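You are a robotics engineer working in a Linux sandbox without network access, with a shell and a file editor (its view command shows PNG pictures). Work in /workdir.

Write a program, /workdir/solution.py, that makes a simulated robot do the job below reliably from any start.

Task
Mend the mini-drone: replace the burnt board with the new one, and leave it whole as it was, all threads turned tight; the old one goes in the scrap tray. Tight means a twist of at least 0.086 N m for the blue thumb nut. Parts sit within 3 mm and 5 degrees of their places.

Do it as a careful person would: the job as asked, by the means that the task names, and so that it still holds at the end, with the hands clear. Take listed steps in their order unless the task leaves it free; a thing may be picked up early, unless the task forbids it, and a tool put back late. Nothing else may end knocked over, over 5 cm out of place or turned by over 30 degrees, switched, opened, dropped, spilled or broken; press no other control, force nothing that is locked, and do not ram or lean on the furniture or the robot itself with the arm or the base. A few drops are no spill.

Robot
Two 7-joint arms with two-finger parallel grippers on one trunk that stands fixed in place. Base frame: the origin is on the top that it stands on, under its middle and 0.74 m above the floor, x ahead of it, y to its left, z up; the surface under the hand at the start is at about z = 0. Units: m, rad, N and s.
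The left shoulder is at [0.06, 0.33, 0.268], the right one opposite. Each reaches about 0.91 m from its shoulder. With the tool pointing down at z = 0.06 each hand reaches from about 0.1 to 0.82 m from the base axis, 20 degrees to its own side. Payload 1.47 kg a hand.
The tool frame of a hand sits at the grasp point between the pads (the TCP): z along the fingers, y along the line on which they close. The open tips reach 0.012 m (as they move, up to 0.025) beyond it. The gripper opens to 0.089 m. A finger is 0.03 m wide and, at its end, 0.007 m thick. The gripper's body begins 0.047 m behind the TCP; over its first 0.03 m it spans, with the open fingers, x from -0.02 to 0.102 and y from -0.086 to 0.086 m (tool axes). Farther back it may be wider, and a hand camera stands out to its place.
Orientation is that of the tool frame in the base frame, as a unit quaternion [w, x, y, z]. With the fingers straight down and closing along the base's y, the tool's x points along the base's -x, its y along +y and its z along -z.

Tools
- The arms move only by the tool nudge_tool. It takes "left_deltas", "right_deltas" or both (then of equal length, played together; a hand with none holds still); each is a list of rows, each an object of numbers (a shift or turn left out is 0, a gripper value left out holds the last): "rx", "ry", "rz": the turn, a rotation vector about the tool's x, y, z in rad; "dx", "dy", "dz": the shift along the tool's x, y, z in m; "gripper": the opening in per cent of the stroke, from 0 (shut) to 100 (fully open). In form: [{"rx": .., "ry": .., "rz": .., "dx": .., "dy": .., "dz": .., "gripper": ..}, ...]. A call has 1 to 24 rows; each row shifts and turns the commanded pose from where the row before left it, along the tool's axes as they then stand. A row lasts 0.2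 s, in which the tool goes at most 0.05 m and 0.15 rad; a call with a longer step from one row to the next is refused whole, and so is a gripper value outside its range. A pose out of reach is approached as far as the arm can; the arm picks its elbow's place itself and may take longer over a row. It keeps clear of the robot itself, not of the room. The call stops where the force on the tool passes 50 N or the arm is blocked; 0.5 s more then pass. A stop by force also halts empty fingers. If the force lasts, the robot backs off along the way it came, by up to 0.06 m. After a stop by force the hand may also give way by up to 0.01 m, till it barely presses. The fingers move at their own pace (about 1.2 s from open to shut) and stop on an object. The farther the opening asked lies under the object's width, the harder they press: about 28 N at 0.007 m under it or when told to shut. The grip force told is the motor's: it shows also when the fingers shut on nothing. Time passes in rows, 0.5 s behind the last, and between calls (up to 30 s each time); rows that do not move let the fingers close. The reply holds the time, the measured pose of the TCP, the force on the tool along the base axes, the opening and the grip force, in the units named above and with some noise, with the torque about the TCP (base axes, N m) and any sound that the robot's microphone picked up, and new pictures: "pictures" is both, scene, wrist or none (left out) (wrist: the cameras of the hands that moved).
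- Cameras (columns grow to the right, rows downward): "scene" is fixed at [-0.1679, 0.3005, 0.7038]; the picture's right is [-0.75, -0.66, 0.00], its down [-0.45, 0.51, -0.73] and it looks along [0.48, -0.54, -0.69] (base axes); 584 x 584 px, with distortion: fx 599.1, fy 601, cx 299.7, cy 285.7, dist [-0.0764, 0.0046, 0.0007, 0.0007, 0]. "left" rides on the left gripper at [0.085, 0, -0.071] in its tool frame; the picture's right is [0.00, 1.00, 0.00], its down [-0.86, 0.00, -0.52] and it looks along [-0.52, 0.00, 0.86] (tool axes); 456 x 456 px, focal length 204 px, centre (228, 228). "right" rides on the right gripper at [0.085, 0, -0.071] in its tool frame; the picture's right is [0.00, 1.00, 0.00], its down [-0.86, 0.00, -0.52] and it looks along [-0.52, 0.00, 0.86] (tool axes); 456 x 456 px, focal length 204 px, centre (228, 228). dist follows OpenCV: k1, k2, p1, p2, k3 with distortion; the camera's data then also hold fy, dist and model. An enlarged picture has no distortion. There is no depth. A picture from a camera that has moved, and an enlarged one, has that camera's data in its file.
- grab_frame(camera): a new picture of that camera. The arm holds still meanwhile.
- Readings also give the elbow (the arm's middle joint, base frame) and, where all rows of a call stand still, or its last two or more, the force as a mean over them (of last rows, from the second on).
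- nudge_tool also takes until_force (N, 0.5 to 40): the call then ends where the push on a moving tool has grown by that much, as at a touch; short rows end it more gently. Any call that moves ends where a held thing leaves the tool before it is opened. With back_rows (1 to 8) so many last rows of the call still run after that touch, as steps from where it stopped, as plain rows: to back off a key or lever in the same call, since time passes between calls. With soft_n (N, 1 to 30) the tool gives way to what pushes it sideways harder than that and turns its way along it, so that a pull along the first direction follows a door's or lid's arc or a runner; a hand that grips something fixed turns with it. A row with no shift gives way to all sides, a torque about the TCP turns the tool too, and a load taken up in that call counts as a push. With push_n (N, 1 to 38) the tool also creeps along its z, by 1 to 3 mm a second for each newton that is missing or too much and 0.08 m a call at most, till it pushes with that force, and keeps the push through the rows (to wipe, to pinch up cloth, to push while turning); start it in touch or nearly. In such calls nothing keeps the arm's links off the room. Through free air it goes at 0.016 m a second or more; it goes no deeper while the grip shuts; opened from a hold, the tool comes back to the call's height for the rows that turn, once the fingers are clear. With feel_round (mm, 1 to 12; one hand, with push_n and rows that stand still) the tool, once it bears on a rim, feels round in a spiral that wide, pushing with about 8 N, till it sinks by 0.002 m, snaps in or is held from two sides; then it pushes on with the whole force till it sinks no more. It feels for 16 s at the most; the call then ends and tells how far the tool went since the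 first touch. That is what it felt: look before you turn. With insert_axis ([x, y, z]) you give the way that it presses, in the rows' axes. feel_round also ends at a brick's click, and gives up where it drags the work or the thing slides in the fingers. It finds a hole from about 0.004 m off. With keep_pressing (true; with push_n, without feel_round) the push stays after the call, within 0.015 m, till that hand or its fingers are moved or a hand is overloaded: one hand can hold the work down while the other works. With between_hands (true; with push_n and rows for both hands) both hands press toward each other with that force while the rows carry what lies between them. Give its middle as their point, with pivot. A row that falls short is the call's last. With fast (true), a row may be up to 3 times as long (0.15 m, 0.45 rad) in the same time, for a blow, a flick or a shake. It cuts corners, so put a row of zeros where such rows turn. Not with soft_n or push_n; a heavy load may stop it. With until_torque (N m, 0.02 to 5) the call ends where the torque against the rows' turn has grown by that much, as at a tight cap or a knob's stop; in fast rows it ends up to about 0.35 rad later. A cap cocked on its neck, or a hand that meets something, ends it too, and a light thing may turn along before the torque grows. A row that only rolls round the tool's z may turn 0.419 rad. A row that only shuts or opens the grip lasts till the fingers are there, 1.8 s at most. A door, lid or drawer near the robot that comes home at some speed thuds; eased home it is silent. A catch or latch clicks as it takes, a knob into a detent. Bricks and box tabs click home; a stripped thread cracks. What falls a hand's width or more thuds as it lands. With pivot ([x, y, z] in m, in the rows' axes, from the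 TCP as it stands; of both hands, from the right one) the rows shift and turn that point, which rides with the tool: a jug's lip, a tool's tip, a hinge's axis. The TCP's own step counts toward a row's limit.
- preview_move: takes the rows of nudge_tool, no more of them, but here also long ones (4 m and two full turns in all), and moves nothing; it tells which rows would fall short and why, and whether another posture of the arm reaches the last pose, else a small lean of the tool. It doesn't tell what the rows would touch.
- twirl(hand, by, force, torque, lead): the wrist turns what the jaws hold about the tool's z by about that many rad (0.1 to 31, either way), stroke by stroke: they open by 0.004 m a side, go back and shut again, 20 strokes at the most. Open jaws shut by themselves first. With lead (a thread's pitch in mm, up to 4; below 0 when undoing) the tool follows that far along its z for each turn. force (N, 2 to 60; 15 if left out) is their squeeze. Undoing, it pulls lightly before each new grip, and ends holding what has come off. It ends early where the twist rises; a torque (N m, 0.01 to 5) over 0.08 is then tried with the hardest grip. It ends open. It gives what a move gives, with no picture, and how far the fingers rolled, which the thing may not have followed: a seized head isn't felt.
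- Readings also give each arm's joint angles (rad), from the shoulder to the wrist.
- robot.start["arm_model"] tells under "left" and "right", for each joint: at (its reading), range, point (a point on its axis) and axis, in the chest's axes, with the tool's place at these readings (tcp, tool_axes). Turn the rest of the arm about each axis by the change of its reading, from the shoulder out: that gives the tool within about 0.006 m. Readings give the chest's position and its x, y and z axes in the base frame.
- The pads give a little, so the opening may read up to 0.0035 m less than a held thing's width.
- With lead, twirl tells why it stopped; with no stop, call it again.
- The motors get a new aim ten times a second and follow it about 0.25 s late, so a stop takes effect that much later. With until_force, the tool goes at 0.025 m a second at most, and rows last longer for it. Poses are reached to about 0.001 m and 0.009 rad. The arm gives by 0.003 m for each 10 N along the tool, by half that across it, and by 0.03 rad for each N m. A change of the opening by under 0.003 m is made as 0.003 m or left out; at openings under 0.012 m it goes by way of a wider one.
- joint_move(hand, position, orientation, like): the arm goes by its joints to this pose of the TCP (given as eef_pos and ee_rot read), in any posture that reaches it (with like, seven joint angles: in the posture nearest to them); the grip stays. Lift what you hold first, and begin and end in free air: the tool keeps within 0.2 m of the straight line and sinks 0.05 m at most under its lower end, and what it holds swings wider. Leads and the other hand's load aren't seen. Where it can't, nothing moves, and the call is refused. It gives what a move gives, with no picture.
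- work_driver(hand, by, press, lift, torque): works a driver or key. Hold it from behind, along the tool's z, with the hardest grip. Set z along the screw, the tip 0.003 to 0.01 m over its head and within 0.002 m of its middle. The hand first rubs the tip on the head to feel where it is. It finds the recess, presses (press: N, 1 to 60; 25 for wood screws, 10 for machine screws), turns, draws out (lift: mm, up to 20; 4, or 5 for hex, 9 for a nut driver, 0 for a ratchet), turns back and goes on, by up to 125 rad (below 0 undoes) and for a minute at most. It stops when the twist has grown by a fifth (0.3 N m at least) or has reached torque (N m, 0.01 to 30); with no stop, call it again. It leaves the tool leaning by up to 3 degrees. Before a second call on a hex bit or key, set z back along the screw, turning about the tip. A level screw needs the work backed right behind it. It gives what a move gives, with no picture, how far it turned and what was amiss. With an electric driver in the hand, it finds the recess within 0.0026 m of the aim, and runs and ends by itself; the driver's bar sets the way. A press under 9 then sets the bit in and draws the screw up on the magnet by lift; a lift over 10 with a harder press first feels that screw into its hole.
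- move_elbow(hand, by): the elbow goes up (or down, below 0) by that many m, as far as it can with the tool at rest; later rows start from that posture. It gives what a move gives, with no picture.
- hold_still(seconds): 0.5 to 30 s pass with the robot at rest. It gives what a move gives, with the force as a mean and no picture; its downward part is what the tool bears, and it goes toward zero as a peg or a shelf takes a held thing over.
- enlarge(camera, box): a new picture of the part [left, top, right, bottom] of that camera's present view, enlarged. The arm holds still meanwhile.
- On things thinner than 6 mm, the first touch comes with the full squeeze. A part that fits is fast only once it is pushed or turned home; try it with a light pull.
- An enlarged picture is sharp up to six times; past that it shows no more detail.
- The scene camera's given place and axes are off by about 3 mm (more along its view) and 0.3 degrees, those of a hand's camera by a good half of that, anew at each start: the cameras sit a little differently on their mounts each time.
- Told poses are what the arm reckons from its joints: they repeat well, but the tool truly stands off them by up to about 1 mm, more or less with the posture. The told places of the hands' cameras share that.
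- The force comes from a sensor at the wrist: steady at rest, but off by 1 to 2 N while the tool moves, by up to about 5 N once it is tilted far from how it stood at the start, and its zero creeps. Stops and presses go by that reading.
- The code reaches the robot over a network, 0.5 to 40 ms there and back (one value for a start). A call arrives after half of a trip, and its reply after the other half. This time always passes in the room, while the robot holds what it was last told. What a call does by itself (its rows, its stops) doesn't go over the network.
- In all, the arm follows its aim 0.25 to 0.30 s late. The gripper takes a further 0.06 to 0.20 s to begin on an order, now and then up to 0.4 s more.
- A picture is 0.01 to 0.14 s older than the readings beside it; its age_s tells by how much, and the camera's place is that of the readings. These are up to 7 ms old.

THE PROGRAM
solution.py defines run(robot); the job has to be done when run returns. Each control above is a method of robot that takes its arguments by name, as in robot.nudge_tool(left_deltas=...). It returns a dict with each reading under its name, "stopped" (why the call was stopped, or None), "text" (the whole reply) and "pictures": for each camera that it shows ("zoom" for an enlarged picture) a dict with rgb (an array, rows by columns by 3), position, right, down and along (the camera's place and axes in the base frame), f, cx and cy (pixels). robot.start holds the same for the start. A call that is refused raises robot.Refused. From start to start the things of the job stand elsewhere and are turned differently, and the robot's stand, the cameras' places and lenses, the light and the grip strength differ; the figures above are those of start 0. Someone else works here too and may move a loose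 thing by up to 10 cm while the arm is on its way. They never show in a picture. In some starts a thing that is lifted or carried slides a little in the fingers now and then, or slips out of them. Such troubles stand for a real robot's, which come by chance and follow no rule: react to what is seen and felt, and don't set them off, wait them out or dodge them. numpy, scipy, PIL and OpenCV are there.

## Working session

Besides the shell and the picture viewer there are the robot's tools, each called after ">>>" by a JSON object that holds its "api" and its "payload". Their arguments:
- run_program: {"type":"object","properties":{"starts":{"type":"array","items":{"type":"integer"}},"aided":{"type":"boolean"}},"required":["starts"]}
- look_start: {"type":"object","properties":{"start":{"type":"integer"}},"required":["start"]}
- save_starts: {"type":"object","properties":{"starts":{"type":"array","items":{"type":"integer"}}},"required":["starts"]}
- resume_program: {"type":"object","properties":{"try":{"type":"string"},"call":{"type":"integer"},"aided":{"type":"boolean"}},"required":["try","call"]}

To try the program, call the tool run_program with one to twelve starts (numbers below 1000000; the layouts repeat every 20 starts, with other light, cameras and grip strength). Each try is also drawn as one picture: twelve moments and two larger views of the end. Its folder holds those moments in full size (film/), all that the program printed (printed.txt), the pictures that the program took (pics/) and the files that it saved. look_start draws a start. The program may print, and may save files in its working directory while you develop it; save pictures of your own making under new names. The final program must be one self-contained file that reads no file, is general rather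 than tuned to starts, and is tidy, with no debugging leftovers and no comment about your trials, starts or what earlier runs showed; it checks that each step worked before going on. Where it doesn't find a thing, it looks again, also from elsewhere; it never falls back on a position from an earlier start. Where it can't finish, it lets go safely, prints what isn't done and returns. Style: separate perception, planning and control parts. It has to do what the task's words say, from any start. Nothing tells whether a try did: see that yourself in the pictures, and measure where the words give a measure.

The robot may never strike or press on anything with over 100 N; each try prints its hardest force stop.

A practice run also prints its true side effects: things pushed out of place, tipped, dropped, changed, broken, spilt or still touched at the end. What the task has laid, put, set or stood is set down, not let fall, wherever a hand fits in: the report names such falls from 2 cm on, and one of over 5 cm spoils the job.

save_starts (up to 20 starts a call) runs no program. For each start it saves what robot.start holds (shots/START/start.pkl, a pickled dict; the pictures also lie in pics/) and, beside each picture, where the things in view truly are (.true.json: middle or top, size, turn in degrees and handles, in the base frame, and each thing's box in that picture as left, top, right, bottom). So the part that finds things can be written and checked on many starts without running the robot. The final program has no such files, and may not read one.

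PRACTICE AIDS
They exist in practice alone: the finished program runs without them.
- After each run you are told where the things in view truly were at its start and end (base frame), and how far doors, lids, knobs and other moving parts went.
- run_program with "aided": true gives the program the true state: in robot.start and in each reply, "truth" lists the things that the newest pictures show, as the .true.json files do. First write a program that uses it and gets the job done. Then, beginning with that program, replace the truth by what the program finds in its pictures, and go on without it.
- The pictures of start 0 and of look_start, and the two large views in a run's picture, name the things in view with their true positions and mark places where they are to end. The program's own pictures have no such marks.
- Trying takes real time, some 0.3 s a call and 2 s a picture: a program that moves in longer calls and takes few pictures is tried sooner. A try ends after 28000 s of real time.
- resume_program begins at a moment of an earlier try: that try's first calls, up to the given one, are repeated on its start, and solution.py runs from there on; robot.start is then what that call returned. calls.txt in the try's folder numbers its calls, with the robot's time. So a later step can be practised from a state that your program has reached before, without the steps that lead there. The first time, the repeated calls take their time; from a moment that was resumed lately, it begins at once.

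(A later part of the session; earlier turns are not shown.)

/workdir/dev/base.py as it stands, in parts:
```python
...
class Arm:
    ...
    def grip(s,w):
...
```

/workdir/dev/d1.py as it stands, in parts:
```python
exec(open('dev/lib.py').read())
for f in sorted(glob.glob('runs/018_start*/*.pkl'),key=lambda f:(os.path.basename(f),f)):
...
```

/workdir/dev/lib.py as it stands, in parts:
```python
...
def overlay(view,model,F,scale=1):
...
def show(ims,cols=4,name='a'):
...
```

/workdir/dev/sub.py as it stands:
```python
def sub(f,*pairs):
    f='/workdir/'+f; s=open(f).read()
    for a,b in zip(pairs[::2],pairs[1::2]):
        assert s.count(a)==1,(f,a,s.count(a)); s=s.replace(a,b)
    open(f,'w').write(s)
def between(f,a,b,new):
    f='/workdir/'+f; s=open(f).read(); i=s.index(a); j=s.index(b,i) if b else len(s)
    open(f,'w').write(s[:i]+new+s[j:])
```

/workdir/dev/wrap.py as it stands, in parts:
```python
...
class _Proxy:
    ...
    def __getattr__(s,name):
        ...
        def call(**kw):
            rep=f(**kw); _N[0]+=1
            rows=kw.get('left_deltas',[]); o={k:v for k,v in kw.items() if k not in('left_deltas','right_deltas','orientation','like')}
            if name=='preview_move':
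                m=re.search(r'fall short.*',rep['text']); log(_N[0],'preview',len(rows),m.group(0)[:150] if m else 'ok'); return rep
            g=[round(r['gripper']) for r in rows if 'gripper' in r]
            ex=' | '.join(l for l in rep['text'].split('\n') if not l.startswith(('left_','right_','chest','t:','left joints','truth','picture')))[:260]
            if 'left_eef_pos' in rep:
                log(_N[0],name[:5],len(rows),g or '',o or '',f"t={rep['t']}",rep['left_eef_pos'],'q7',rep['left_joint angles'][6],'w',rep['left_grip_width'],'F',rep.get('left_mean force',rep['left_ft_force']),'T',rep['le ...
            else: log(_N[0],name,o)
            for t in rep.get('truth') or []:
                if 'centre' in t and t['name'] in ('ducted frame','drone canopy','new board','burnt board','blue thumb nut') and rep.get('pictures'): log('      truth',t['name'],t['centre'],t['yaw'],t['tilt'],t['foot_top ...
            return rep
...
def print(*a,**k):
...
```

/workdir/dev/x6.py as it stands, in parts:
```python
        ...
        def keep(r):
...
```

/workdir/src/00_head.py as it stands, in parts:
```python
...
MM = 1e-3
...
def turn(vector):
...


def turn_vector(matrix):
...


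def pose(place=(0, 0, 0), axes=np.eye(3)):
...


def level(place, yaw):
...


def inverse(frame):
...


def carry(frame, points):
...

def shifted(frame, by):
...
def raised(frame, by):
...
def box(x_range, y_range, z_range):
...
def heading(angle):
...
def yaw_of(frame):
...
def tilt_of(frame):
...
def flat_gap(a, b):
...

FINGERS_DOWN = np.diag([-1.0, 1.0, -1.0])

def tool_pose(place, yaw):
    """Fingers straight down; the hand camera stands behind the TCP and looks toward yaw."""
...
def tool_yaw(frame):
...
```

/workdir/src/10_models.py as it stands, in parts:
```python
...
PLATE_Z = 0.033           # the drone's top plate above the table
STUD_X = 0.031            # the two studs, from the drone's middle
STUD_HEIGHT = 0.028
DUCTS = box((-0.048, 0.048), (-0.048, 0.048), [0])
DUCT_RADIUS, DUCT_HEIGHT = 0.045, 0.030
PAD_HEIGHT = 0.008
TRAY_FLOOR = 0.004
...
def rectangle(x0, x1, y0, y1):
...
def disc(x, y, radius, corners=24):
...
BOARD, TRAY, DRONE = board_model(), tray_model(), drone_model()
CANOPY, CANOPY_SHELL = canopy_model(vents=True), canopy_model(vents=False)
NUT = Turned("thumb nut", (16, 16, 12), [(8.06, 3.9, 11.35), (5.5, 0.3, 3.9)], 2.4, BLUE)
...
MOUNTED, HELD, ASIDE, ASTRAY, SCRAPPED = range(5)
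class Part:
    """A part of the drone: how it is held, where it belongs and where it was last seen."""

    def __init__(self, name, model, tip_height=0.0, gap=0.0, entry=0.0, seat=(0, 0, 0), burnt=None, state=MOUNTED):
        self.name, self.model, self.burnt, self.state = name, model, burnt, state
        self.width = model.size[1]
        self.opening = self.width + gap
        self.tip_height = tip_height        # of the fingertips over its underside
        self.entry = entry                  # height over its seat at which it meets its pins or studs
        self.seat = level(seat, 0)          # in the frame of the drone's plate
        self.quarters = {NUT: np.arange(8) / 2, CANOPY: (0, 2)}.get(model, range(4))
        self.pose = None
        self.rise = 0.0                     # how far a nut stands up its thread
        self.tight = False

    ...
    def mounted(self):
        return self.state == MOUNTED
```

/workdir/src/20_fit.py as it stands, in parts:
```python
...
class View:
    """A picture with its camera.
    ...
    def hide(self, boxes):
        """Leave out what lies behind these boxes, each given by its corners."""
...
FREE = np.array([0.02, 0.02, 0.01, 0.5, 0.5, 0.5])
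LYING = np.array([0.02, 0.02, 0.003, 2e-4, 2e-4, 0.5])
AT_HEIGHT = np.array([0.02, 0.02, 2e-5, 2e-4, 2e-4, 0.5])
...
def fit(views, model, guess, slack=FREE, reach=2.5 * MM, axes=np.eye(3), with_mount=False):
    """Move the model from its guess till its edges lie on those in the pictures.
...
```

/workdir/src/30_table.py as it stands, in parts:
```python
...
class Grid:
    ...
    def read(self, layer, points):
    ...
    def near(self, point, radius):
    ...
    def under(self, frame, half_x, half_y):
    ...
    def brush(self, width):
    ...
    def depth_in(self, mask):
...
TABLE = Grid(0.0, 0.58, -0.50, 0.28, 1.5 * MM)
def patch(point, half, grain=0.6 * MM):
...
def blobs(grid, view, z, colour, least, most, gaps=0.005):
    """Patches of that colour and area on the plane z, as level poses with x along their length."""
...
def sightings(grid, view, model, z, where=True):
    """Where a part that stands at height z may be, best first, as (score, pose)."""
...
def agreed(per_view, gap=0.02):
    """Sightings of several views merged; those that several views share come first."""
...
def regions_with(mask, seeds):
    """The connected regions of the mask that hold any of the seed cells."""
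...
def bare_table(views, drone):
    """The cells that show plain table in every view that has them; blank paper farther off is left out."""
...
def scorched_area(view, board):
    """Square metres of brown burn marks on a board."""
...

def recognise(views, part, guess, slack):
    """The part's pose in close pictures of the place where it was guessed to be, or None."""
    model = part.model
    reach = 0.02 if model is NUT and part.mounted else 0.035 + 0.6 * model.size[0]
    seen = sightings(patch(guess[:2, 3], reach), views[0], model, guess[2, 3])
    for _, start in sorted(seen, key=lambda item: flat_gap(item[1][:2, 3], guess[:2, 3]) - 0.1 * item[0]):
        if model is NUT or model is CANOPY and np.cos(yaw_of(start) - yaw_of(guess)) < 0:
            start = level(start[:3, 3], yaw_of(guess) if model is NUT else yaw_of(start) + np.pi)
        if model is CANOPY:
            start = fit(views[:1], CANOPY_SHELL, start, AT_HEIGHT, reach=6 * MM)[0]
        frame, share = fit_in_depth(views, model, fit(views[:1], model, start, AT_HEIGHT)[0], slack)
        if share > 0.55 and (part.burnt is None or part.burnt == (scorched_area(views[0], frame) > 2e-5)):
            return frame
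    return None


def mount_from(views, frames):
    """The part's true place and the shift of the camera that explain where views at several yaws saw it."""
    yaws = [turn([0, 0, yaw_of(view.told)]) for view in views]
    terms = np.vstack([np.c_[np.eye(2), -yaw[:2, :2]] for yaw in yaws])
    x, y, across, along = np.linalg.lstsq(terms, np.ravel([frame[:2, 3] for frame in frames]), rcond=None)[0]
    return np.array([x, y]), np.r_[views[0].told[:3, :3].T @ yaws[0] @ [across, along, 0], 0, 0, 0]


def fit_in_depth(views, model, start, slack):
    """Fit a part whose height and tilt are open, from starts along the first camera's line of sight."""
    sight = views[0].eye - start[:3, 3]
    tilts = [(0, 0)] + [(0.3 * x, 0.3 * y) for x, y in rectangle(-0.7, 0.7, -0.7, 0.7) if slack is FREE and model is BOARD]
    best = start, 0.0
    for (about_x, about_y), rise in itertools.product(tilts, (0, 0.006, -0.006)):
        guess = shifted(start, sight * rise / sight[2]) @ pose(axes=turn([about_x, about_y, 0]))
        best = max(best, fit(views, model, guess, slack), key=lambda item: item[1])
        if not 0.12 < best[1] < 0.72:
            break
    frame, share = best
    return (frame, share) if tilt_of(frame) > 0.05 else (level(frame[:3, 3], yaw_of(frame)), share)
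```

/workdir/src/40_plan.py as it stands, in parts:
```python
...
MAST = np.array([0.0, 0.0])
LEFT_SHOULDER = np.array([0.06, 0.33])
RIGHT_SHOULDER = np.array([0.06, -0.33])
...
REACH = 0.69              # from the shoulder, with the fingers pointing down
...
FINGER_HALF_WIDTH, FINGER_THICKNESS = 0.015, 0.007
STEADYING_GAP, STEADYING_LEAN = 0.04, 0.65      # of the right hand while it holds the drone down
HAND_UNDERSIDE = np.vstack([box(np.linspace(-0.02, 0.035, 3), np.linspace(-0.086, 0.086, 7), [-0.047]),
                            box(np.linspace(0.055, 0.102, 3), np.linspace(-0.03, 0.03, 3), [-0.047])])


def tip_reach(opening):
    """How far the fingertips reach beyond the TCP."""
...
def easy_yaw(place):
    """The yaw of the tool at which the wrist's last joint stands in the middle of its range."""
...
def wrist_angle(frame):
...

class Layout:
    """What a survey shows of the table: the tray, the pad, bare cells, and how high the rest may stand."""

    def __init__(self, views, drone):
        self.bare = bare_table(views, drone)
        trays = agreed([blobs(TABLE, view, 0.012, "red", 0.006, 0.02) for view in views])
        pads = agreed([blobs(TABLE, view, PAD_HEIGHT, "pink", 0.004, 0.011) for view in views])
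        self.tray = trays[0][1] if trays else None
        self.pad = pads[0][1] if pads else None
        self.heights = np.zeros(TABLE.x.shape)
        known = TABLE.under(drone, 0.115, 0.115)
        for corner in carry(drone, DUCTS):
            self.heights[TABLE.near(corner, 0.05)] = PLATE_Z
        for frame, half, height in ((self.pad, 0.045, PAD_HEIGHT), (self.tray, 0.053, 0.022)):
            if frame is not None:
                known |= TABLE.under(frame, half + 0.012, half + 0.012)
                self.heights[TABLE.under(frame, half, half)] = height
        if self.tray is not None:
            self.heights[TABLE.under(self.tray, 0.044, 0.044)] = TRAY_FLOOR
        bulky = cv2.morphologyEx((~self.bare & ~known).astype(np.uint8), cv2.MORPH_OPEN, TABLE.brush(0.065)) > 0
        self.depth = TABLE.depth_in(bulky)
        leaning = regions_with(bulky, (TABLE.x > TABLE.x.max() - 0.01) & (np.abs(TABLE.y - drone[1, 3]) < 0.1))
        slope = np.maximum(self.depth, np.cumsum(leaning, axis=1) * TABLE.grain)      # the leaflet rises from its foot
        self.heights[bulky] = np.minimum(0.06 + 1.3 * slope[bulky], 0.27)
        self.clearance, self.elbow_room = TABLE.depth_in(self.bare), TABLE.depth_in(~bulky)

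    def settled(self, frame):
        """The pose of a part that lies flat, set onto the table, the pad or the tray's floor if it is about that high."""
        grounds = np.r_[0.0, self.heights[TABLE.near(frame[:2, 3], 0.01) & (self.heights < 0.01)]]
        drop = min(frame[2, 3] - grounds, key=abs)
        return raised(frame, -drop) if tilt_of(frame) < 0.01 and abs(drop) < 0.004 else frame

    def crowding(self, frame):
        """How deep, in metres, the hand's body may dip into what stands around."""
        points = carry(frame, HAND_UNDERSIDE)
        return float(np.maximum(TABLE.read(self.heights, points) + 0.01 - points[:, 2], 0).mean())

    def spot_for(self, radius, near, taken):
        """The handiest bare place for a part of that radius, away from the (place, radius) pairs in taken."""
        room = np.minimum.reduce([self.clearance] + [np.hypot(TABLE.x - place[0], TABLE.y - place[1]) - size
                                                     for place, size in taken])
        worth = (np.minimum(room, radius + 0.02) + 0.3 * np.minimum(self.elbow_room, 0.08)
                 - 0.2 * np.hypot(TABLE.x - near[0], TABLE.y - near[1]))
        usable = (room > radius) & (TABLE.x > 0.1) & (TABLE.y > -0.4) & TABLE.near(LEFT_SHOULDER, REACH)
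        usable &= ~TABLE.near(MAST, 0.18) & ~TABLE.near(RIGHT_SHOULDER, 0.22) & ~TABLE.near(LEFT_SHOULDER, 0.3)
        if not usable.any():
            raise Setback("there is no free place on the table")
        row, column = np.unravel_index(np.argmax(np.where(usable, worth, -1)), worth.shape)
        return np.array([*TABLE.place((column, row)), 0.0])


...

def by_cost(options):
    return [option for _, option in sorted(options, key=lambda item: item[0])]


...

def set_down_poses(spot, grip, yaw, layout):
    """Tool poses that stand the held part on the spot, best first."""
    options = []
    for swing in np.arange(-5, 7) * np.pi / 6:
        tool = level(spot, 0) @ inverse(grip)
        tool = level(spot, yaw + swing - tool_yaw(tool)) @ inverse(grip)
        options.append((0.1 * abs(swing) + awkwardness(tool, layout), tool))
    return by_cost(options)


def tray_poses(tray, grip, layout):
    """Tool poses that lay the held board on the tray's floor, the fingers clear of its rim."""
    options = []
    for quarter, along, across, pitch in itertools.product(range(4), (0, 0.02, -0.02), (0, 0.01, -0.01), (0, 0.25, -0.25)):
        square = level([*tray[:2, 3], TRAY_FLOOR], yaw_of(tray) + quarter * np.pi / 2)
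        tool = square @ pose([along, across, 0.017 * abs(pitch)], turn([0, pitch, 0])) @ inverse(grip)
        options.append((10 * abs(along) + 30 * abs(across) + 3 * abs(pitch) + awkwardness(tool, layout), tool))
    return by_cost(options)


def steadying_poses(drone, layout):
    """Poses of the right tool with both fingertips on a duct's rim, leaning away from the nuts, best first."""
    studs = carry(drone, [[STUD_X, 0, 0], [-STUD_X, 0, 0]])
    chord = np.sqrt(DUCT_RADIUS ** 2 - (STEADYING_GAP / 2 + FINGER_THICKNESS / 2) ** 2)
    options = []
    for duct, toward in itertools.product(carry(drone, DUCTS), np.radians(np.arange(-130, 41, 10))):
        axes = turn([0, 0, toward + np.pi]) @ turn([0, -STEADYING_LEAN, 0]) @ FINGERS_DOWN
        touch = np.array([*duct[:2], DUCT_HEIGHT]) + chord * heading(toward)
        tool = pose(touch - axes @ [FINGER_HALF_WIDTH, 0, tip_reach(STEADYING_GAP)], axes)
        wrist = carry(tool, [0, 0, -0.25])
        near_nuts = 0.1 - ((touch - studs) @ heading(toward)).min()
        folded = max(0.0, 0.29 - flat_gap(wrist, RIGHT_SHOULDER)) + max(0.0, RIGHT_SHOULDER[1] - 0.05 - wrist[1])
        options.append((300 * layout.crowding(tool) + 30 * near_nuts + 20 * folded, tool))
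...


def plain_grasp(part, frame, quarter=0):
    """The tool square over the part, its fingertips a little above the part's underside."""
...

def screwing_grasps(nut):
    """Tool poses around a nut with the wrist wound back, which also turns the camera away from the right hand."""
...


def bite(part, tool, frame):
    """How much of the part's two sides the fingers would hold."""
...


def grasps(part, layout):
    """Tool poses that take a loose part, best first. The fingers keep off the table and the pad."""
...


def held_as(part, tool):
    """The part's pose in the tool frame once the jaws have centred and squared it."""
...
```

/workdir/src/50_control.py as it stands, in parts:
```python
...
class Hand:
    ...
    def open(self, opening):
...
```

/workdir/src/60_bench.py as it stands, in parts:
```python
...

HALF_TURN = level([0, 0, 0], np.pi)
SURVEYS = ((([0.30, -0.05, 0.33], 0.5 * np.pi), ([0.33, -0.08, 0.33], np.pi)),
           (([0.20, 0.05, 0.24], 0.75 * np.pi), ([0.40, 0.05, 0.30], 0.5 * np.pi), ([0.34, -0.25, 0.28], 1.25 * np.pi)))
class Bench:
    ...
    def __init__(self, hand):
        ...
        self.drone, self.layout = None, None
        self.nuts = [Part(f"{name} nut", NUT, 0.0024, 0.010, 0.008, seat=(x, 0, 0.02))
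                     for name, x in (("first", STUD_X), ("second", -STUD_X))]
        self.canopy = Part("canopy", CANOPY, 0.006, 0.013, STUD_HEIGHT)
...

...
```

```bash
cd /workdir && cp -r src /tmp/src_019 && cat > dev/ed.py <<'EOF'
exec(open('/workdir/dev/sub.py').read())
sub('src/10_models.py',
'''    def __init__(self, name, model, tip_height=0.0, gap=0.0, entry=0.0, seat=(0, 0, 0), burnt=None, state=MOUNTED):''',
'''    def __init__(self, name, model, tip_height=0.0, gap=0.0, entry=0.0, seat=(0, 0, 0), burnt=None, state=MOUNTED):''',
'''        self.quarters = {NUT: np.arange(8) / 2, CANOPY: (0, 2)}.get(model, range(4))
''','''        self.quarters = {NUT: np.arange(8) / 2, CANOPY: (0, 2)}.get(model, range(4))
        self.leeway = {NUT: 0.0014, CANOPY: 0.004}.get(model, 0.003)      # one that stops no higher over its seat is in
''',
'''        return self.state == MOUNTED
''','''        return self.state == MOUNTED

    @property
    def middle(self):
        return carry(self.pose, [0, 0, self.model.size[2] / 2])

    @property
    def toppled(self):
        return tilt_of(self.pose) > 0.8
''')
sub('src/40_plan.py',
'''HAND_UNDERSIDE = np.vstack([box(np.linspace(-0.02, 0.035, 3), np.linspace(-0.086, 0.086, 7), [-0.047]),
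                            box(np.linspace(0.055, 0.102, 3), np.linspace(-0.03, 0.03, 3), [-0.047])])
''','''MOST_PITCH = 1.1          # with the camera up, before the wrist comes too near the table
WRIST_SWEEP = 2.6         # to either side, in screwing strokes
CAMERA_BACK = box([0.102], (-0.03, 0.03), (-0.08, -0.047))
HAND_BODY = np.vstack([box(np.linspace(-0.02, 0.035, 3), np.linspace(-0.086, 0.086, 7), [-0.047]),
                       box(np.linspace(0.055, 0.102, 3), np.linspace(-0.03, 0.03, 3), [-0.047]),
                       *[np.c_[disc(0, 0, 0.05, 8), np.full(8, z)] for z in (-0.08, -0.13, -0.18, -0.23)]])
''')
between('src/40_plan.py','class Layout:','def by_cost','''class Layout:
    """What a survey shows of the table: the tray, the pad, bare cells, and how high the rest may stand."""

    def __init__(self, views, drone):
        self.tray = self.pad = None
        self.renew(views)
        self.bare = bare_table(views, drone)
        known = TABLE.under(drone, 0.115, 0.115)
        for frame, half in ((self.pad, 0.057), (self.tray, 0.065)):
            if frame is not None:
                known |= TABLE.under(frame, half, half)
        bulky = cv2.morphologyEx((~self.bare & ~known).astype(np.uint8), cv2.MORPH_OPEN, TABLE.brush(0.065)) > 0
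        self.depth = TABLE.depth_in(bulky)
        leaning = regions_with(bulky, (TABLE.x > TABLE.x.max() - 0.01) & (np.abs(TABLE.y - drone[1, 3]) < 0.1))
        slope = np.maximum(self.depth, np.cumsum(leaning, axis=1) * TABLE.grain)      # the leaflet rises from its foot
        self.bulk = bulky * np.clip(0.06 + 1.3 * slope, np.where(leaning & (TABLE.y < 0.1), 0.06, 0.09), 0.27)
        self.furnish(drone, [])

    def renew(self, views):
        trays = agreed([blobs(TABLE, view, 0.012, "red", 0.006, 0.02) for view in views])
        pads = agreed([blobs(TABLE, view, PAD_HEIGHT, "pink", 0.004, 0.011) for view in views])
        self.tray = trays[0][1] if trays else self.tray
        self.pad = pads[0][1] if pads else self.pad

    def furnish(self, drone, parts):
        """Work out the heights, and the room on the bare table, with the drone and these parts in their places."""
        blocks = [(TABLE.near(duct, DUCT_RADIUS + 0.003), DUCT_HEIGHT) for duct in carry(drone, DUCTS)]
        blocks.append((TABLE.under(drone, 0.046, 0.024), PLATE_Z))
        blocks += [(TABLE.near(stud, 0.005), PLATE_Z + STUD_HEIGHT) for stud in carry(drone, STUDS)]
        for part in parts:
            size = np.full(3, part.width) if part.toppled else part.model.size
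            blocks.append((TABLE.under(level(part.middle, yaw_of(part.pose)), *size[:2] / 2), part.middle[2] + size[2] / 2))
        if self.pad is not None:
            blocks.append((TABLE.under(self.pad, 0.045, 0.045), PAD_HEIGHT))
        if self.tray is not None:
            whole = TABLE.under(self.tray, 0.053, 0.053)
            blocks += [(whole, TRAY_FLOOR), (whole & ~TABLE.under(self.tray, 0.044, 0.044), 0.022)]
        self.things = np.max([cells * height for cells, height in blocks], axis=0)
        self.heights = np.maximum(self.things, self.bulk)
        self.free = self.bare & ~TABLE.near(drone[:2, 3], 0.125) & (TABLE.depth_in(self.things == 0) > 0.008)
        return self

    def grounds_near(self, point, radius):
        """The heights of what a thing may lie on there."""
        return np.unique(np.r_[0.0, self.things[TABLE.near(point, radius)]].round(3))

    def settled(self, frame):
        """The pose of a part that lies flat, set onto the table, the pad or the tray's floor if it is about that high."""
        grounds = self.grounds_near(frame[:2, 3], 0.01)
        drop = min(frame[2, 3] - grounds[grounds < 0.01], key=abs)
        return raised(frame, -drop) if tilt_of(frame) < 0.01 and abs(drop) < 0.004 else frame

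    def crowding(self, frame):
        """How deep, in metres, the hand's body may dip into what stands around."""
        points = carry(frame, HAND_BODY)
        dips = np.maximum(TABLE.read(self.heights, points) + 0.01 - points[:, 2], 0)
        return float(dips.sum() / 30 + dips.max() / 6)


def awkwardness(frame, layout):
    """A cost for a pose of the tool: crowding, nearness to the robot's columns, an arm or a wrist near its ends."""
    body = carry(frame, HAND_BODY)[:, :2]
    columns = sum(max(0.0, 0.1 - np.linalg.norm(body - column, axis=1).min()) for column in (MAST, RIGHT_SHOULDER))
    wrist = abs(wrist_angle(frame))
    stretch = max(0.0, flat_gap(carry(frame, [0, 0, -0.25]), LEFT_SHOULDER) - REACH)
    return 150 * layout.crowding(frame) + 25 * columns + 30 * stretch + 0.05 * wrist + 20 * max(0.0, wrist - 2.7)


''')
between('src/40_plan.py','def set_down_poses','def tray_poses','''def fingertips(part):
    """Points on the ends of the fingers, from shut on the part to open around it."""
    sides = np.outer([1, -1], np.linspace(part.width / 2, part.opening / 2 + FINGER_THICKNESS, 3)).ravel()
    return box(np.linspace(-FINGER_HALF_WIDTH, FINGER_HALF_WIDTH, 7), sides, [tip_reach(part.width)])


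def footing(part, grip):
    """The table's pose in the tool frame when the load stands on it; a toppled nut is tipped up as far as it can be."""
    if grip[2, 2] < -0.7:
        return grip
    axes = (FINGERS_DOWN @ turn([0, MOST_PITCH, 0])).T
    middle = carry(grip, [0, 0, part.model.size[2] / 2])
    return pose(middle - axes[:, 2] * max(part.width / 2, ((middle - fingertips(part)) @ axes[:, 2]).max()), axes)


def parking_poses(part, foot, yaw, layout, near, shunned):
    """Tool poses that stand the held part on bare table, best first, away from the (place, radius) pairs in shunned."""
    half_x, half_y, _ = part.model.size / 2
    footprint = np.vstack([box(np.linspace(-half_x, half_x, 9), np.linspace(-half_y, half_y, 5), [0]),
                           carry(inverse(foot), fingertips(part))])
    free = np.all([layout.free] + [~TABLE.near(*circle) for circle in shunned], axis=0)
    usable = (free & (TABLE.y > -0.4) & TABLE.near(LEFT_SHOULDER, REACH) & ~TABLE.near(LEFT_SHOULDER, 0.28)
              & ~TABLE.near(MAST, 0.14) & ~TABLE.near(RIGHT_SHOULDER, 0.18))[::7, ::7]
    spots = np.c_[TABLE.x[::7, ::7][usable], TABLE.y[::7, ::7][usable], np.zeros(usable.sum())]
    room, options = TABLE.depth_in(free), []
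    for swing in np.arange(-5, 7) * np.pi / 6:
        stand = level([0, 0, 0], yaw + swing - tool_yaw(inverse(foot)))
        margins = TABLE.read(room, spots[:, None] + carry(stand, footprint)).min(1)
        for spot, margin in zip(spots[margins > 0.004], margins[margins > 0.004]):
            tool = shifted(stand @ inverse(foot), spot)
            cost = 0.1 * abs(swing) + 4 * flat_gap(spot, near) + 50 * max(0.0, 0.015 - margin)
            options.append((cost + 8 * max(0.0, 0.2 - flat_gap(spot, MAST)) + awkwardness(tool, layout), tool))
    return by_cost(options)


''')
sub('src/40_plan.py','''    studs = carry(drone, [[STUD_X, 0, 0], [-STUD_X, 0, 0]])
''','''    studs = carry(drone, STUDS)
''')
sub('src/10_models.py','''STUD_X = 0.031            # the two studs, from the drone's middle
''','''STUDS = np.array([[0.031, 0, 0], [-0.031, 0, 0]])
''')
between('src/40_plan.py','def screwing_grasps','def bite','''def screwing_grasp(nut, wrist):
    return plain_grasp(nut, level(nut.pose[:3, 3], easy_yaw(nut.pose[:3, 3]) + wrist))


def free_sweep(nut, other):
    """The widest range of wrist angles round a nut in which the camera passes clear of the other tool's wrist."""
    def clear(wrist):
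        corners = carry(inverse(other) @ screwing_grasp(nut, wrist), CAMERA_BACK)
        corners[:, 2] = np.maximum(corners[:, 2] + 0.077, 0)
        return np.linalg.norm(corners, axis=1).min() > 0.058

    runs = [list(run) for free, run in itertools.groupby(np.linspace(-WRIST_SWEEP, WRIST_SWEEP, 53), clear) if free]
    widest = max(runs, key=len)
    return widest[0], widest[-1]


''')
between('src/40_plan.py','def grasps(','def held_as','''def off_the_ground(tool, part, layout):
    """The tool drawn back till its fingertips are clear of all that lies under them."""
    points = carry(tool, fingertips(part))
    return tool @ pose([0, 0, max(0.0, (TABLE.read(layout.things, points) + 0.0015 - points[:, 2]).max()) / tool[2, 2]])


def grasps(part, layout):
    """Tool poses that take a loose part, best first."""
    frame, tip = part.pose, tip_reach(part.width)
    upright = level(frame[:3, 3], yaw_of(frame))
    tilt = turn_vector(frame[:3, :3] @ upright[:3, :3].T)
    options = []
    for quarter, follow, pitch in itertools.product(part.quarters, (1, 0.5, 0) if tilt_of(frame) else (1,),
                                                    (0, 0.3, -0.3, 0.5, -0.5)):
        axes = turn(follow * tilt) @ plain_grasp(part, upright, quarter)[:3, :3] @ turn([0, pitch, 0])
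        tool = off_the_ground(pose(carry(frame, [0, 0, part.tip_height]) - tip * axes[:, 2], axes), part, layout)
        cost = 0.8 * (part.model is BOARD and quarter % 2) + 2 * abs(pitch) + 0.3 * (1 - follow)
        options.append((cost + 600 * max(0.0, 0.0055 - bite(part, tool, frame)) + awkwardness(tool, layout), tool))
    return by_cost(options)


def righting_grasps(nut, layout):
    """Tool poses that take a toppled nut, its top toward the camera, by the corner of the fingers that will be lowest."""
    top = nut.pose[:3, 2]
    on_side = top[2] > -0.7
    options = []
    for swing in (0, 0.3, -0.3) if on_side else np.arange(12) * np.pi / 6:
        tool = tool_pose(nut.middle + [0, 0, tip_reach(nut.width) - 0.006], np.arctan2(-top[1], -top[0]) + swing)
        clear = off_the_ground(tool @ pose([0.008, 0, 0]), nut, layout)
        options.append((on_side * abs(swing) + 300 * (clear - tool)[2, 3] + awkwardness(clear, layout), clear))
    return by_cost(options)


''')
EOF
python dev/ed.py && grep -n 'STUD_X\|HAND_UNDERSIDE\|\.clearance\|elbow_room' src/*.py
```

```text
src/60_bench.py:19:                     for name, x in (("first", STUD_X), ("second", -STUD_X))]
```

```bash
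cd /workdir && cat > dev/ed.py <<'EOF'
exec(open('/workdir/dev/sub.py').read())
sub('src/60_bench.py','''        self.nuts = [Part(f"{name} nut", NUT, 0.0024, 0.010, 0.008, seat=(x, 0, 0.02))
                     for name, x in (("first", STUD_X), ("second", -STUD_X))]''',
'''        self.nuts = [Part(f"{name} nut", NUT, 0.0024, 0.010, 0.008, seat=stud + [0, 0, CANOPY.size[2]])
                     for name, stud in zip(("first", "second"), STUDS)]''')
EOF
python dev/ed.py; cat > dev/d2.py <<'EOF'
exec(open('dev/lib.py').read())
import time
def V(p,m):
    v=View(p,m); v.hide(p['hidden']); return v
FLIP=pose([0,0,.012],turn([np.pi,0,0]))
ims=[]
for f in sorted(glob.glob('runs/018_start*/*nut.pkl')):
    D=pickle.load(open(f,'rb')); t=D['mine']; vs=[V(p,D['mount']) for p in D['close']]; c=np.array(t['centre'])
    z=round(t['foot_top_z'][0],3)
    seen=sightings(patch(c,0.02),vs[0],NUT,z)
    if not seen: print(f,'unseen'); continue
    p=seen[0][1][:3,3]; t0=time.time()
    H=[('up',level(p,0),LYING),('inv',level(p,0)@FLIP,LYING)]+[(f's{k}',level(np.add(p,[0,0,.008]),k*np.pi/4)@pose(axes=turn([0,np.pi/2,0]))@pose([0,0,-.006]),FREE) for k in range(8)]
    R=[(n,*fit(vs,NUT,g,s)) for n,g,s in H]
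    print(f[8:-4],t['tilt'],(c*1e3).round()[2],[(n,round(float(q),2),round(float(carry(F,[0,0,.006])[2]*1e3),1),round(float(np.degrees(tilt_of(F))))) for n,F,q in R[:2]+sorted(R[2:],key=lambda r:-r[2])[:3]],round(time.time()-t0,1))
    F=max(R,key=lambda r:r[2])[1]; ims+=[overlay(v,NUT,F)[114:342,114:342] for v in vs]
show(ims[::2]+ims[1::2],7)
EOF
python dev/d2.py
```

```text
_start10/first_nut 180 6.0 [('up', 0.56, 2.4, 0), ('inv', 0.7, 6.1, 180), ('s4', 0.48, 2.4, 109), ('s1', 0.44, 6.3, 75), ('s0', 0.42, 5.8, 76)] 0.2
_start10/second_nut 0 6.0 [('up', 0.73, 6.1, 0), ('inv', 0.67, 10.2, 180), ('s7', 0.46, 8.6, 74), ('s4', 0.44, 5.3, 108), ('s1', 0.43, 9.2, 75)] 0.2
_start11/first_nut 0 6.0 [('up', 0.74, 5.3, 0), ('inv', 0.67, 9.3, 180), ('s4', 0.48, 3.9, 101), ('s1', 0.46, 7.5, 74), ('s6', 0.42, 7.4, 110)] 0.3
_start11/second_nut 180 59.0 [('up', 0.66, 54.5, 0), ('inv', 0.81, 58.7, 180), ('s0', 0.41, 58.2, 75), ('s1', 0.39, 58.2, 78), ('s7', 0.39, 58.4, 76)] 0.3
_start12/first_nut 0 36.0 [('up', 0.84, 34.8, 0), ('inv', 0.67, 39.1, 180), ('s0', 0.42, 38.0, 74), ('s4', 0.42, 33.8, 107), ('s1', 0.4, 37.9, 74)] 0.3
runs/018_start12/second_nut.pkl unseen
_start15/first_nut 90 61.0 [('up', 0.28, 56.4, 0), ('inv', 0.28, 57.4, 180), ('s0', 0.79, 60.9, 86), ('s4', 0.35, 54.9, 89), ('s7', 0.33, 60.4, 83)] 0.2
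_start18/first_nut 0 6.0 [('up', 0.8, 5.5, 0), ('inv', 0.67, 9.9, 180), ('s4', 0.46, 4.4, 109), ('s7', 0.41, 8.1, 74), ('s0', 0.4, 8.2, 74)] 0.3
_start18/second_nut 90 8.0 [('up', 0.21, 5.5, 0), ('inv', 0.22, 2.2, 180), ('s2', 0.83, 8.8, 94), ('s6', 0.5, 8.1, 99), ('s1', 0.26, 7.5, 83)] 0.3
_start4/first_nut 90 8.0 [('up', 0.15, 6.1, 0), ('inv', 0.16, 5.1, 180), ('s4', 0.48, 8.7, 93), ('s0', 0.41, 10.9, 89), ('s2', 0.27, 9.9, 82)] 0.3
_start4/second_nut 0 63.0 [('up', 0.78, 63.4, 0), ('inv', 0.46, 63.0, 180), ('s4', 0.47, 62.1, 109), ('s1', 0.43, 66.2, 72), ('s3', 0.4, 62.5, 111)] 0.2
_start8/first_nut 0 6.0 [('up', 0.65, 5.9, 0), ('inv', 0.51, 9.5, 180), ('s2', 0.44, 7.8, 75), ('s7', 0.42, 9.5, 74), ('s4', 0.42, 5.8, 109)] 0.3
_start8/second_nut 180 6.0 [('up', 0.58, 2.4, 0), ('inv', 0.68, 6.4, 180), ('s4', 0.43, 2.5, 112), ('s0', 0.4, 6.0, 75), ('s2', 0.39, 3.5, 108)] 0.2
```

```bash
cd /workdir && cat > dev/ed.py <<'EOF'
exec(open('/workdir/dev/sub.py').read())
between('src/30_table.py','def recognise(','def mount_from','''def on_plane(view, frame, z):
    """The pose moved along the line of sight to the height z."""
    sight = view.eye - frame[:3, 3]
    return shifted(frame, sight * (z - frame[2, 3]) / sight[2])


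def fit_in_depth(views, model, start, slack):
    """Fit a part whose height and tilt are open, from starts along the first camera's line of sight."""
    tilts = [(0, 0)] + [(0.2 * x, 0.2 * y) for x, y in rectangle(-1, 1, -1, 1) if slack is FREE]
    best = start, 0.0
    for (about_x, about_y), rise in itertools.product(tilts, (0, 0.006, -0.006)):
        guess = on_plane(views[0], start, start[2, 3] + rise) @ pose(axes=turn([about_x, about_y, 0]))
        best = max(best, fit(views, model, guess, slack), key=lambda item: item[1])
        if not 0.12 < best[1] < 0.72:
            break
    frame, share = best
    return (frame, share) if tilt_of(frame) > 0.05 else (level(frame[:3, 3], yaw_of(frame)), share)


def fit_loose_nut(views, start, grounds):
    """Fit a nut that may stand, be upside down or lie on its side, at one of the heights in grounds."""
    def worth(found):
        frame, share = found
        underside = carry(frame, half)[2] - (NUT.size[2] if abs(frame[2, 2]) > 0.7 else NUT.size[0]) / 2
        return share - 25 * min(np.abs(grounds - underside).min(), 0.004)

    half = NUT.size * [0, 0, 0.5]
    stances = [([0, 0, 0], LYING), ([np.pi, 0, 0], LYING)] + [(np.pi / 2 * heading(k * np.pi / 4), FREE) for k in range(8)]
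    return max((fit(views, NUT, start @ pose(half, turn(lean)) @ pose(-half), slack) for lean, slack in stances), key=worth)


def recognise(views, part, guess, slack, grounds=None):
    """The part's pose in close pictures of the place where it was guessed to be, or None.

    A part that lies loose may be at any of the heights in grounds.
    """
    model, planes = part.model, [guess[2, 3]]
    for z in () if grounds is None else grounds:
        planes += [z] * int(np.abs(np.subtract(planes, z)).min() > 0.006)
    best = None, 0.55
    for centre in (on_plane(views[0], guess, z)[:3, 3] for z in planes):
        reach = 0.02 if model is NUT and grounds is None else 0.035 + 0.6 * model.size[0]
        seen = sightings(patch(centre, reach), views[0], model, centre[2])
        for _, start in sorted(seen, key=lambda item: flat_gap(item[1][:2, 3], centre) - 0.1 * item[0]):
            if model is CANOPY:
                start = start if np.cos(yaw_of(start) - yaw_of(guess)) > 0 else start @ HALF_TURN
                start = fit(views[:1], CANOPY_SHELL, start, AT_HEIGHT, reach=6 * MM)[0]
            if model is NUT and grounds is not None:
                frame, share = fit_loose_nut(views, start, grounds)
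            else:
                frame, share = fit_in_depth(views, model, fit(views[:1], model, start, AT_HEIGHT)[0], slack)
            if share > best[1] and (part.burnt is None or part.burnt == (scorched_area(views[0], frame) > 2e-5)):
                best = frame, share
                break
        if best[1] > 0.7:
            break
    return best[0]


''')
between('src/30_table.py','''

def fit_in_depth(views, model, start, slack):
    """Fit a part whose height and tilt are open, from starts along the first camera's line of sight."""
    sight''',None,'')
sub('src/60_bench.py','''HALF_TURN = level([0, 0, 0], np.pi)
''','')
sub('src/00_head.py','''FINGERS_DOWN = np''','''HALF_TURN = level([0, 0, 0], np.pi)
FINGERS_DOWN = np''')
EOF
python dev/ed.py; tail -12 src/30_table.py; cat > dev/d3.py <<'EOF'
exec(open('dev/lib.py').read())
import time
def V(p,m):
    v=View(p,m); v.hide(p['hidden']); return v
M={'first nut':NUT,'second nut':NUT,'canopy':CANOPY,'burnt board':BOARD,'new board':BOARD}
for f in sorted(glob.glob('runs/018_start*/*.pkl'),key=lambda f:(os.path.basename(f),f)):
    D=pickle.load(open(f,'rb')); t=D['mine']; vs=[V(p,D['mount']) for p in D['close']]; c=np.array(t['centre']); model=M[D['name']]
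    part=Part(D['name'],model,burnt={'burnt board':True,'new board':False}.get(D['name']),state=ASTRAY)
    wide=[V(p,D['mount']) for p in D['wide']]; tiles=[V(p,D['mount']) for p in D['tiles']]
    t0=time.time()
    near=flat_gap(c,D['drone'][:2,3])<0.13
    g=on_plane(vs[0],level(c-[0,0,model.size[2]/2],0),0.002)
    F=recognise(vs,part,g,FREE,np.array([0,0.03,0.033,0.053] if near else [0.]))
    s='None' if F is None else f"{((carry(F,[0,0,model.size[2]/2])-c)*1e3).round(1)} t{np.degrees(tilt_of(F)):.0f}"
    out=[]
    for name,views in (('wide',wide),('tile',tiles),('both',wide+tiles)):
        C=[]
        for z,where in ((0.002,True),(0.032,TABLE.near(D['drone'][:2,3],0.125)),(0.053,TABLE.near(D['drone'][:2,3],0.06))):
            C+=[[sc,fr] for sc,fr in agreed([sightings(TABLE,v,model,z,where) for v in views],gap=0.008)]
        C=sorted(C,key=lambda i:-i[0]); keep=[]
        for sc,fr in C:
            if all(flat_gap(fr[:2,3],k[1][:2,3])>0.025 for k in keep): keep.append((sc,fr))
        r=[i for i,(sc,fr) in enumerate(keep) if flat_gap(fr[:2,3],c)<0.02]
        out.append(f"{name} {r[0]}({keep[r[0]][0]:.1f} z{keep[r[0]][1][2,3]*1e3:.0f})" if r else f'{name} --')
    print(f[13:-4],t['tilt'],round(c[2]*1e3),s,'|',*out,round(time.time()-t0,1))
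EOF
python dev/d3.py
```

```text
                break
        if best[1] > 0.7:
            break
    return best[0]


def mount_from(views, frames):
    """The part's true place and the shift of the camera that explain where views at several yaws saw it."""
    yaws = [turn([0, 0, yaw_of(view.told)]) for view in views]
    terms = np.vstack([np.c_[np.eye(2), -yaw[:2, :2]] for yaw in yaws])
    x, y, across, along = np.linalg.lstsq(terms, np.ravel([frame[:2, 3] for frame in frames]), rcond=None)[0]
    return np.array([x, y]), np.r_[views[0].told[:3, :3].T @ yaws[0] @ [across, along, 0], 0, 0, 0]
t11/burnt_board 5 48 [0.2 0.1 0.5] t5 | wide 0(1.5 z32) tile 0(1.5 z32) both 0(3.0 z32) 36.5
t18/burnt_board 0 38 [ 0.3  0.7 -0.6] t0 | wide 1(1.6 z32) tile 1(1.6 z32) both 1(3.2 z32) 37.7
t8/burnt_board 6 36 [0.4 0.2 0.7] t7 | wide 1(1.6 z32) tile 1(1.7 z32) both 1(3.3 z32) 37.6
t10/canopy 0 43 [ 0.3 -0.5  0.1] t0 | wide 0(1.9 z32) tile 0(1.9 z32) both 0(3.9 z32) 1.0
t11/canopy 3 42 [0.3 0.1 0.1] t3 | wide 0(1.9 z32) tile 0(1.9 z32) both 0(3.9 z32) 1.0
t12/canopy 0 43 [0.2 0.4 0.2] t0 | wide 0(1.9 z53) tile 0(1.9 z53) both 0(3.9 z53) 1.0
t18/canopy 178 42 None | wide 0(2.0 z32) tile 0(2.0 z32) both 0(3.9 z32) 1.8
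t4/canopy 0 43 [-0.6  0.6  0.6] t0 | wide 0(1.9 z53) tile 0(1.9 z53) both 0(3.8 z53) 0.9
t8/canopy 0 43 [0.9 0.8 0.2] t0 | wide 0(2.0 z32) tile 0(2.0 z32) both 0(3.9 z32) 1.0
t10/first_nut 180 6 [ 0.7 -1.2  0.4] t180 | wide 1(1.3 z2) tile 1(1.6 z2) both 1(3.0 z2) 0.7
t11/first_nut 0 6 [-0.   0.4 -0.5] t0 | wide 1(1.6 z2) tile 1(1.7 z2) both 1(3.3 z2) 0.8
t12/first_nut 0 36 [-0.5 -0.3 -1.2] t0 | wide 1(1.9 z32) tile 1(1.9 z32) both 1(3.8 z32) 1.0
t15/first_nut 90 61 [-0.8  0.4 -0.1] t86 | wide 0(1.5 z32) tile 0(1.0 z32) both 0(2.4 z32) 1.7
t18/first_nut 0 6 [ 0.4  1.1 -0.4] t0 | wide 1(0.8 z2) tile 1(0.9 z2) both 1(1.7 z2) 0.8
t4/first_nut 90 8 None | wide 4(0.5 z2) tile 4(0.6 z2) both 4(1.1 z2) 1.0
t8/first_nut 0 6 [ 0.7  1.1 -0. ] t0 | wide 1(1.4 z2) tile 1(0.8 z2) both 1(2.2 z2) 0.7
t11/new_board 180 5 None | wide 1(1.4 z2) tile 1(1.0 z2) both 1(2.4 z2) 36.5
t18/new_board 5 36 [0.3 0.5 0.6] t5 | wide 0(2.4 z32) tile 1(1.5 z32) both 0(4.6 z32) 37.4
t8/new_board 5 36 [0.5 0.5 0.9] t5 | wide 0(1.7 z32) tile 0(1.7 z32) both 0(3.4 z32) 37.2
t10/second_nut 0 6 [-0.1 -0.6  0. ] t0 | wide 2(0.7 z2) tile 1(0.8 z2) both 1(1.5 z2) 0.9
t11/second_nut 180 59 [ 0.5  0.2 -0.3] t180 | wide 0(2.0 z53) tile 0(2.0 z53) both 0(3.9 z53) 1.7
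t12/second_nut 180 6 None | wide -- tile 1(1.1 z2) both 1(1.1 z2) 0.6
t18/second_nut 90 8 [0.9 0.8 0.9] t94 | wide 0(1.5 z2) tile 0(1.7 z2) both 0(3.2 z2) 1.0
t4/second_nut 0 63 [0.1 0.4 0.2] t0 | wide 0(1.9 z53) tile 0(1.9 z53) both 0(3.8 z53) 1.7
t8/second_nut 180 6 [0.  1.  0.5] t180 | wide 1(0.7 z2) tile 0(0.8 z2) both 1(1.5 z2) 1.0
```

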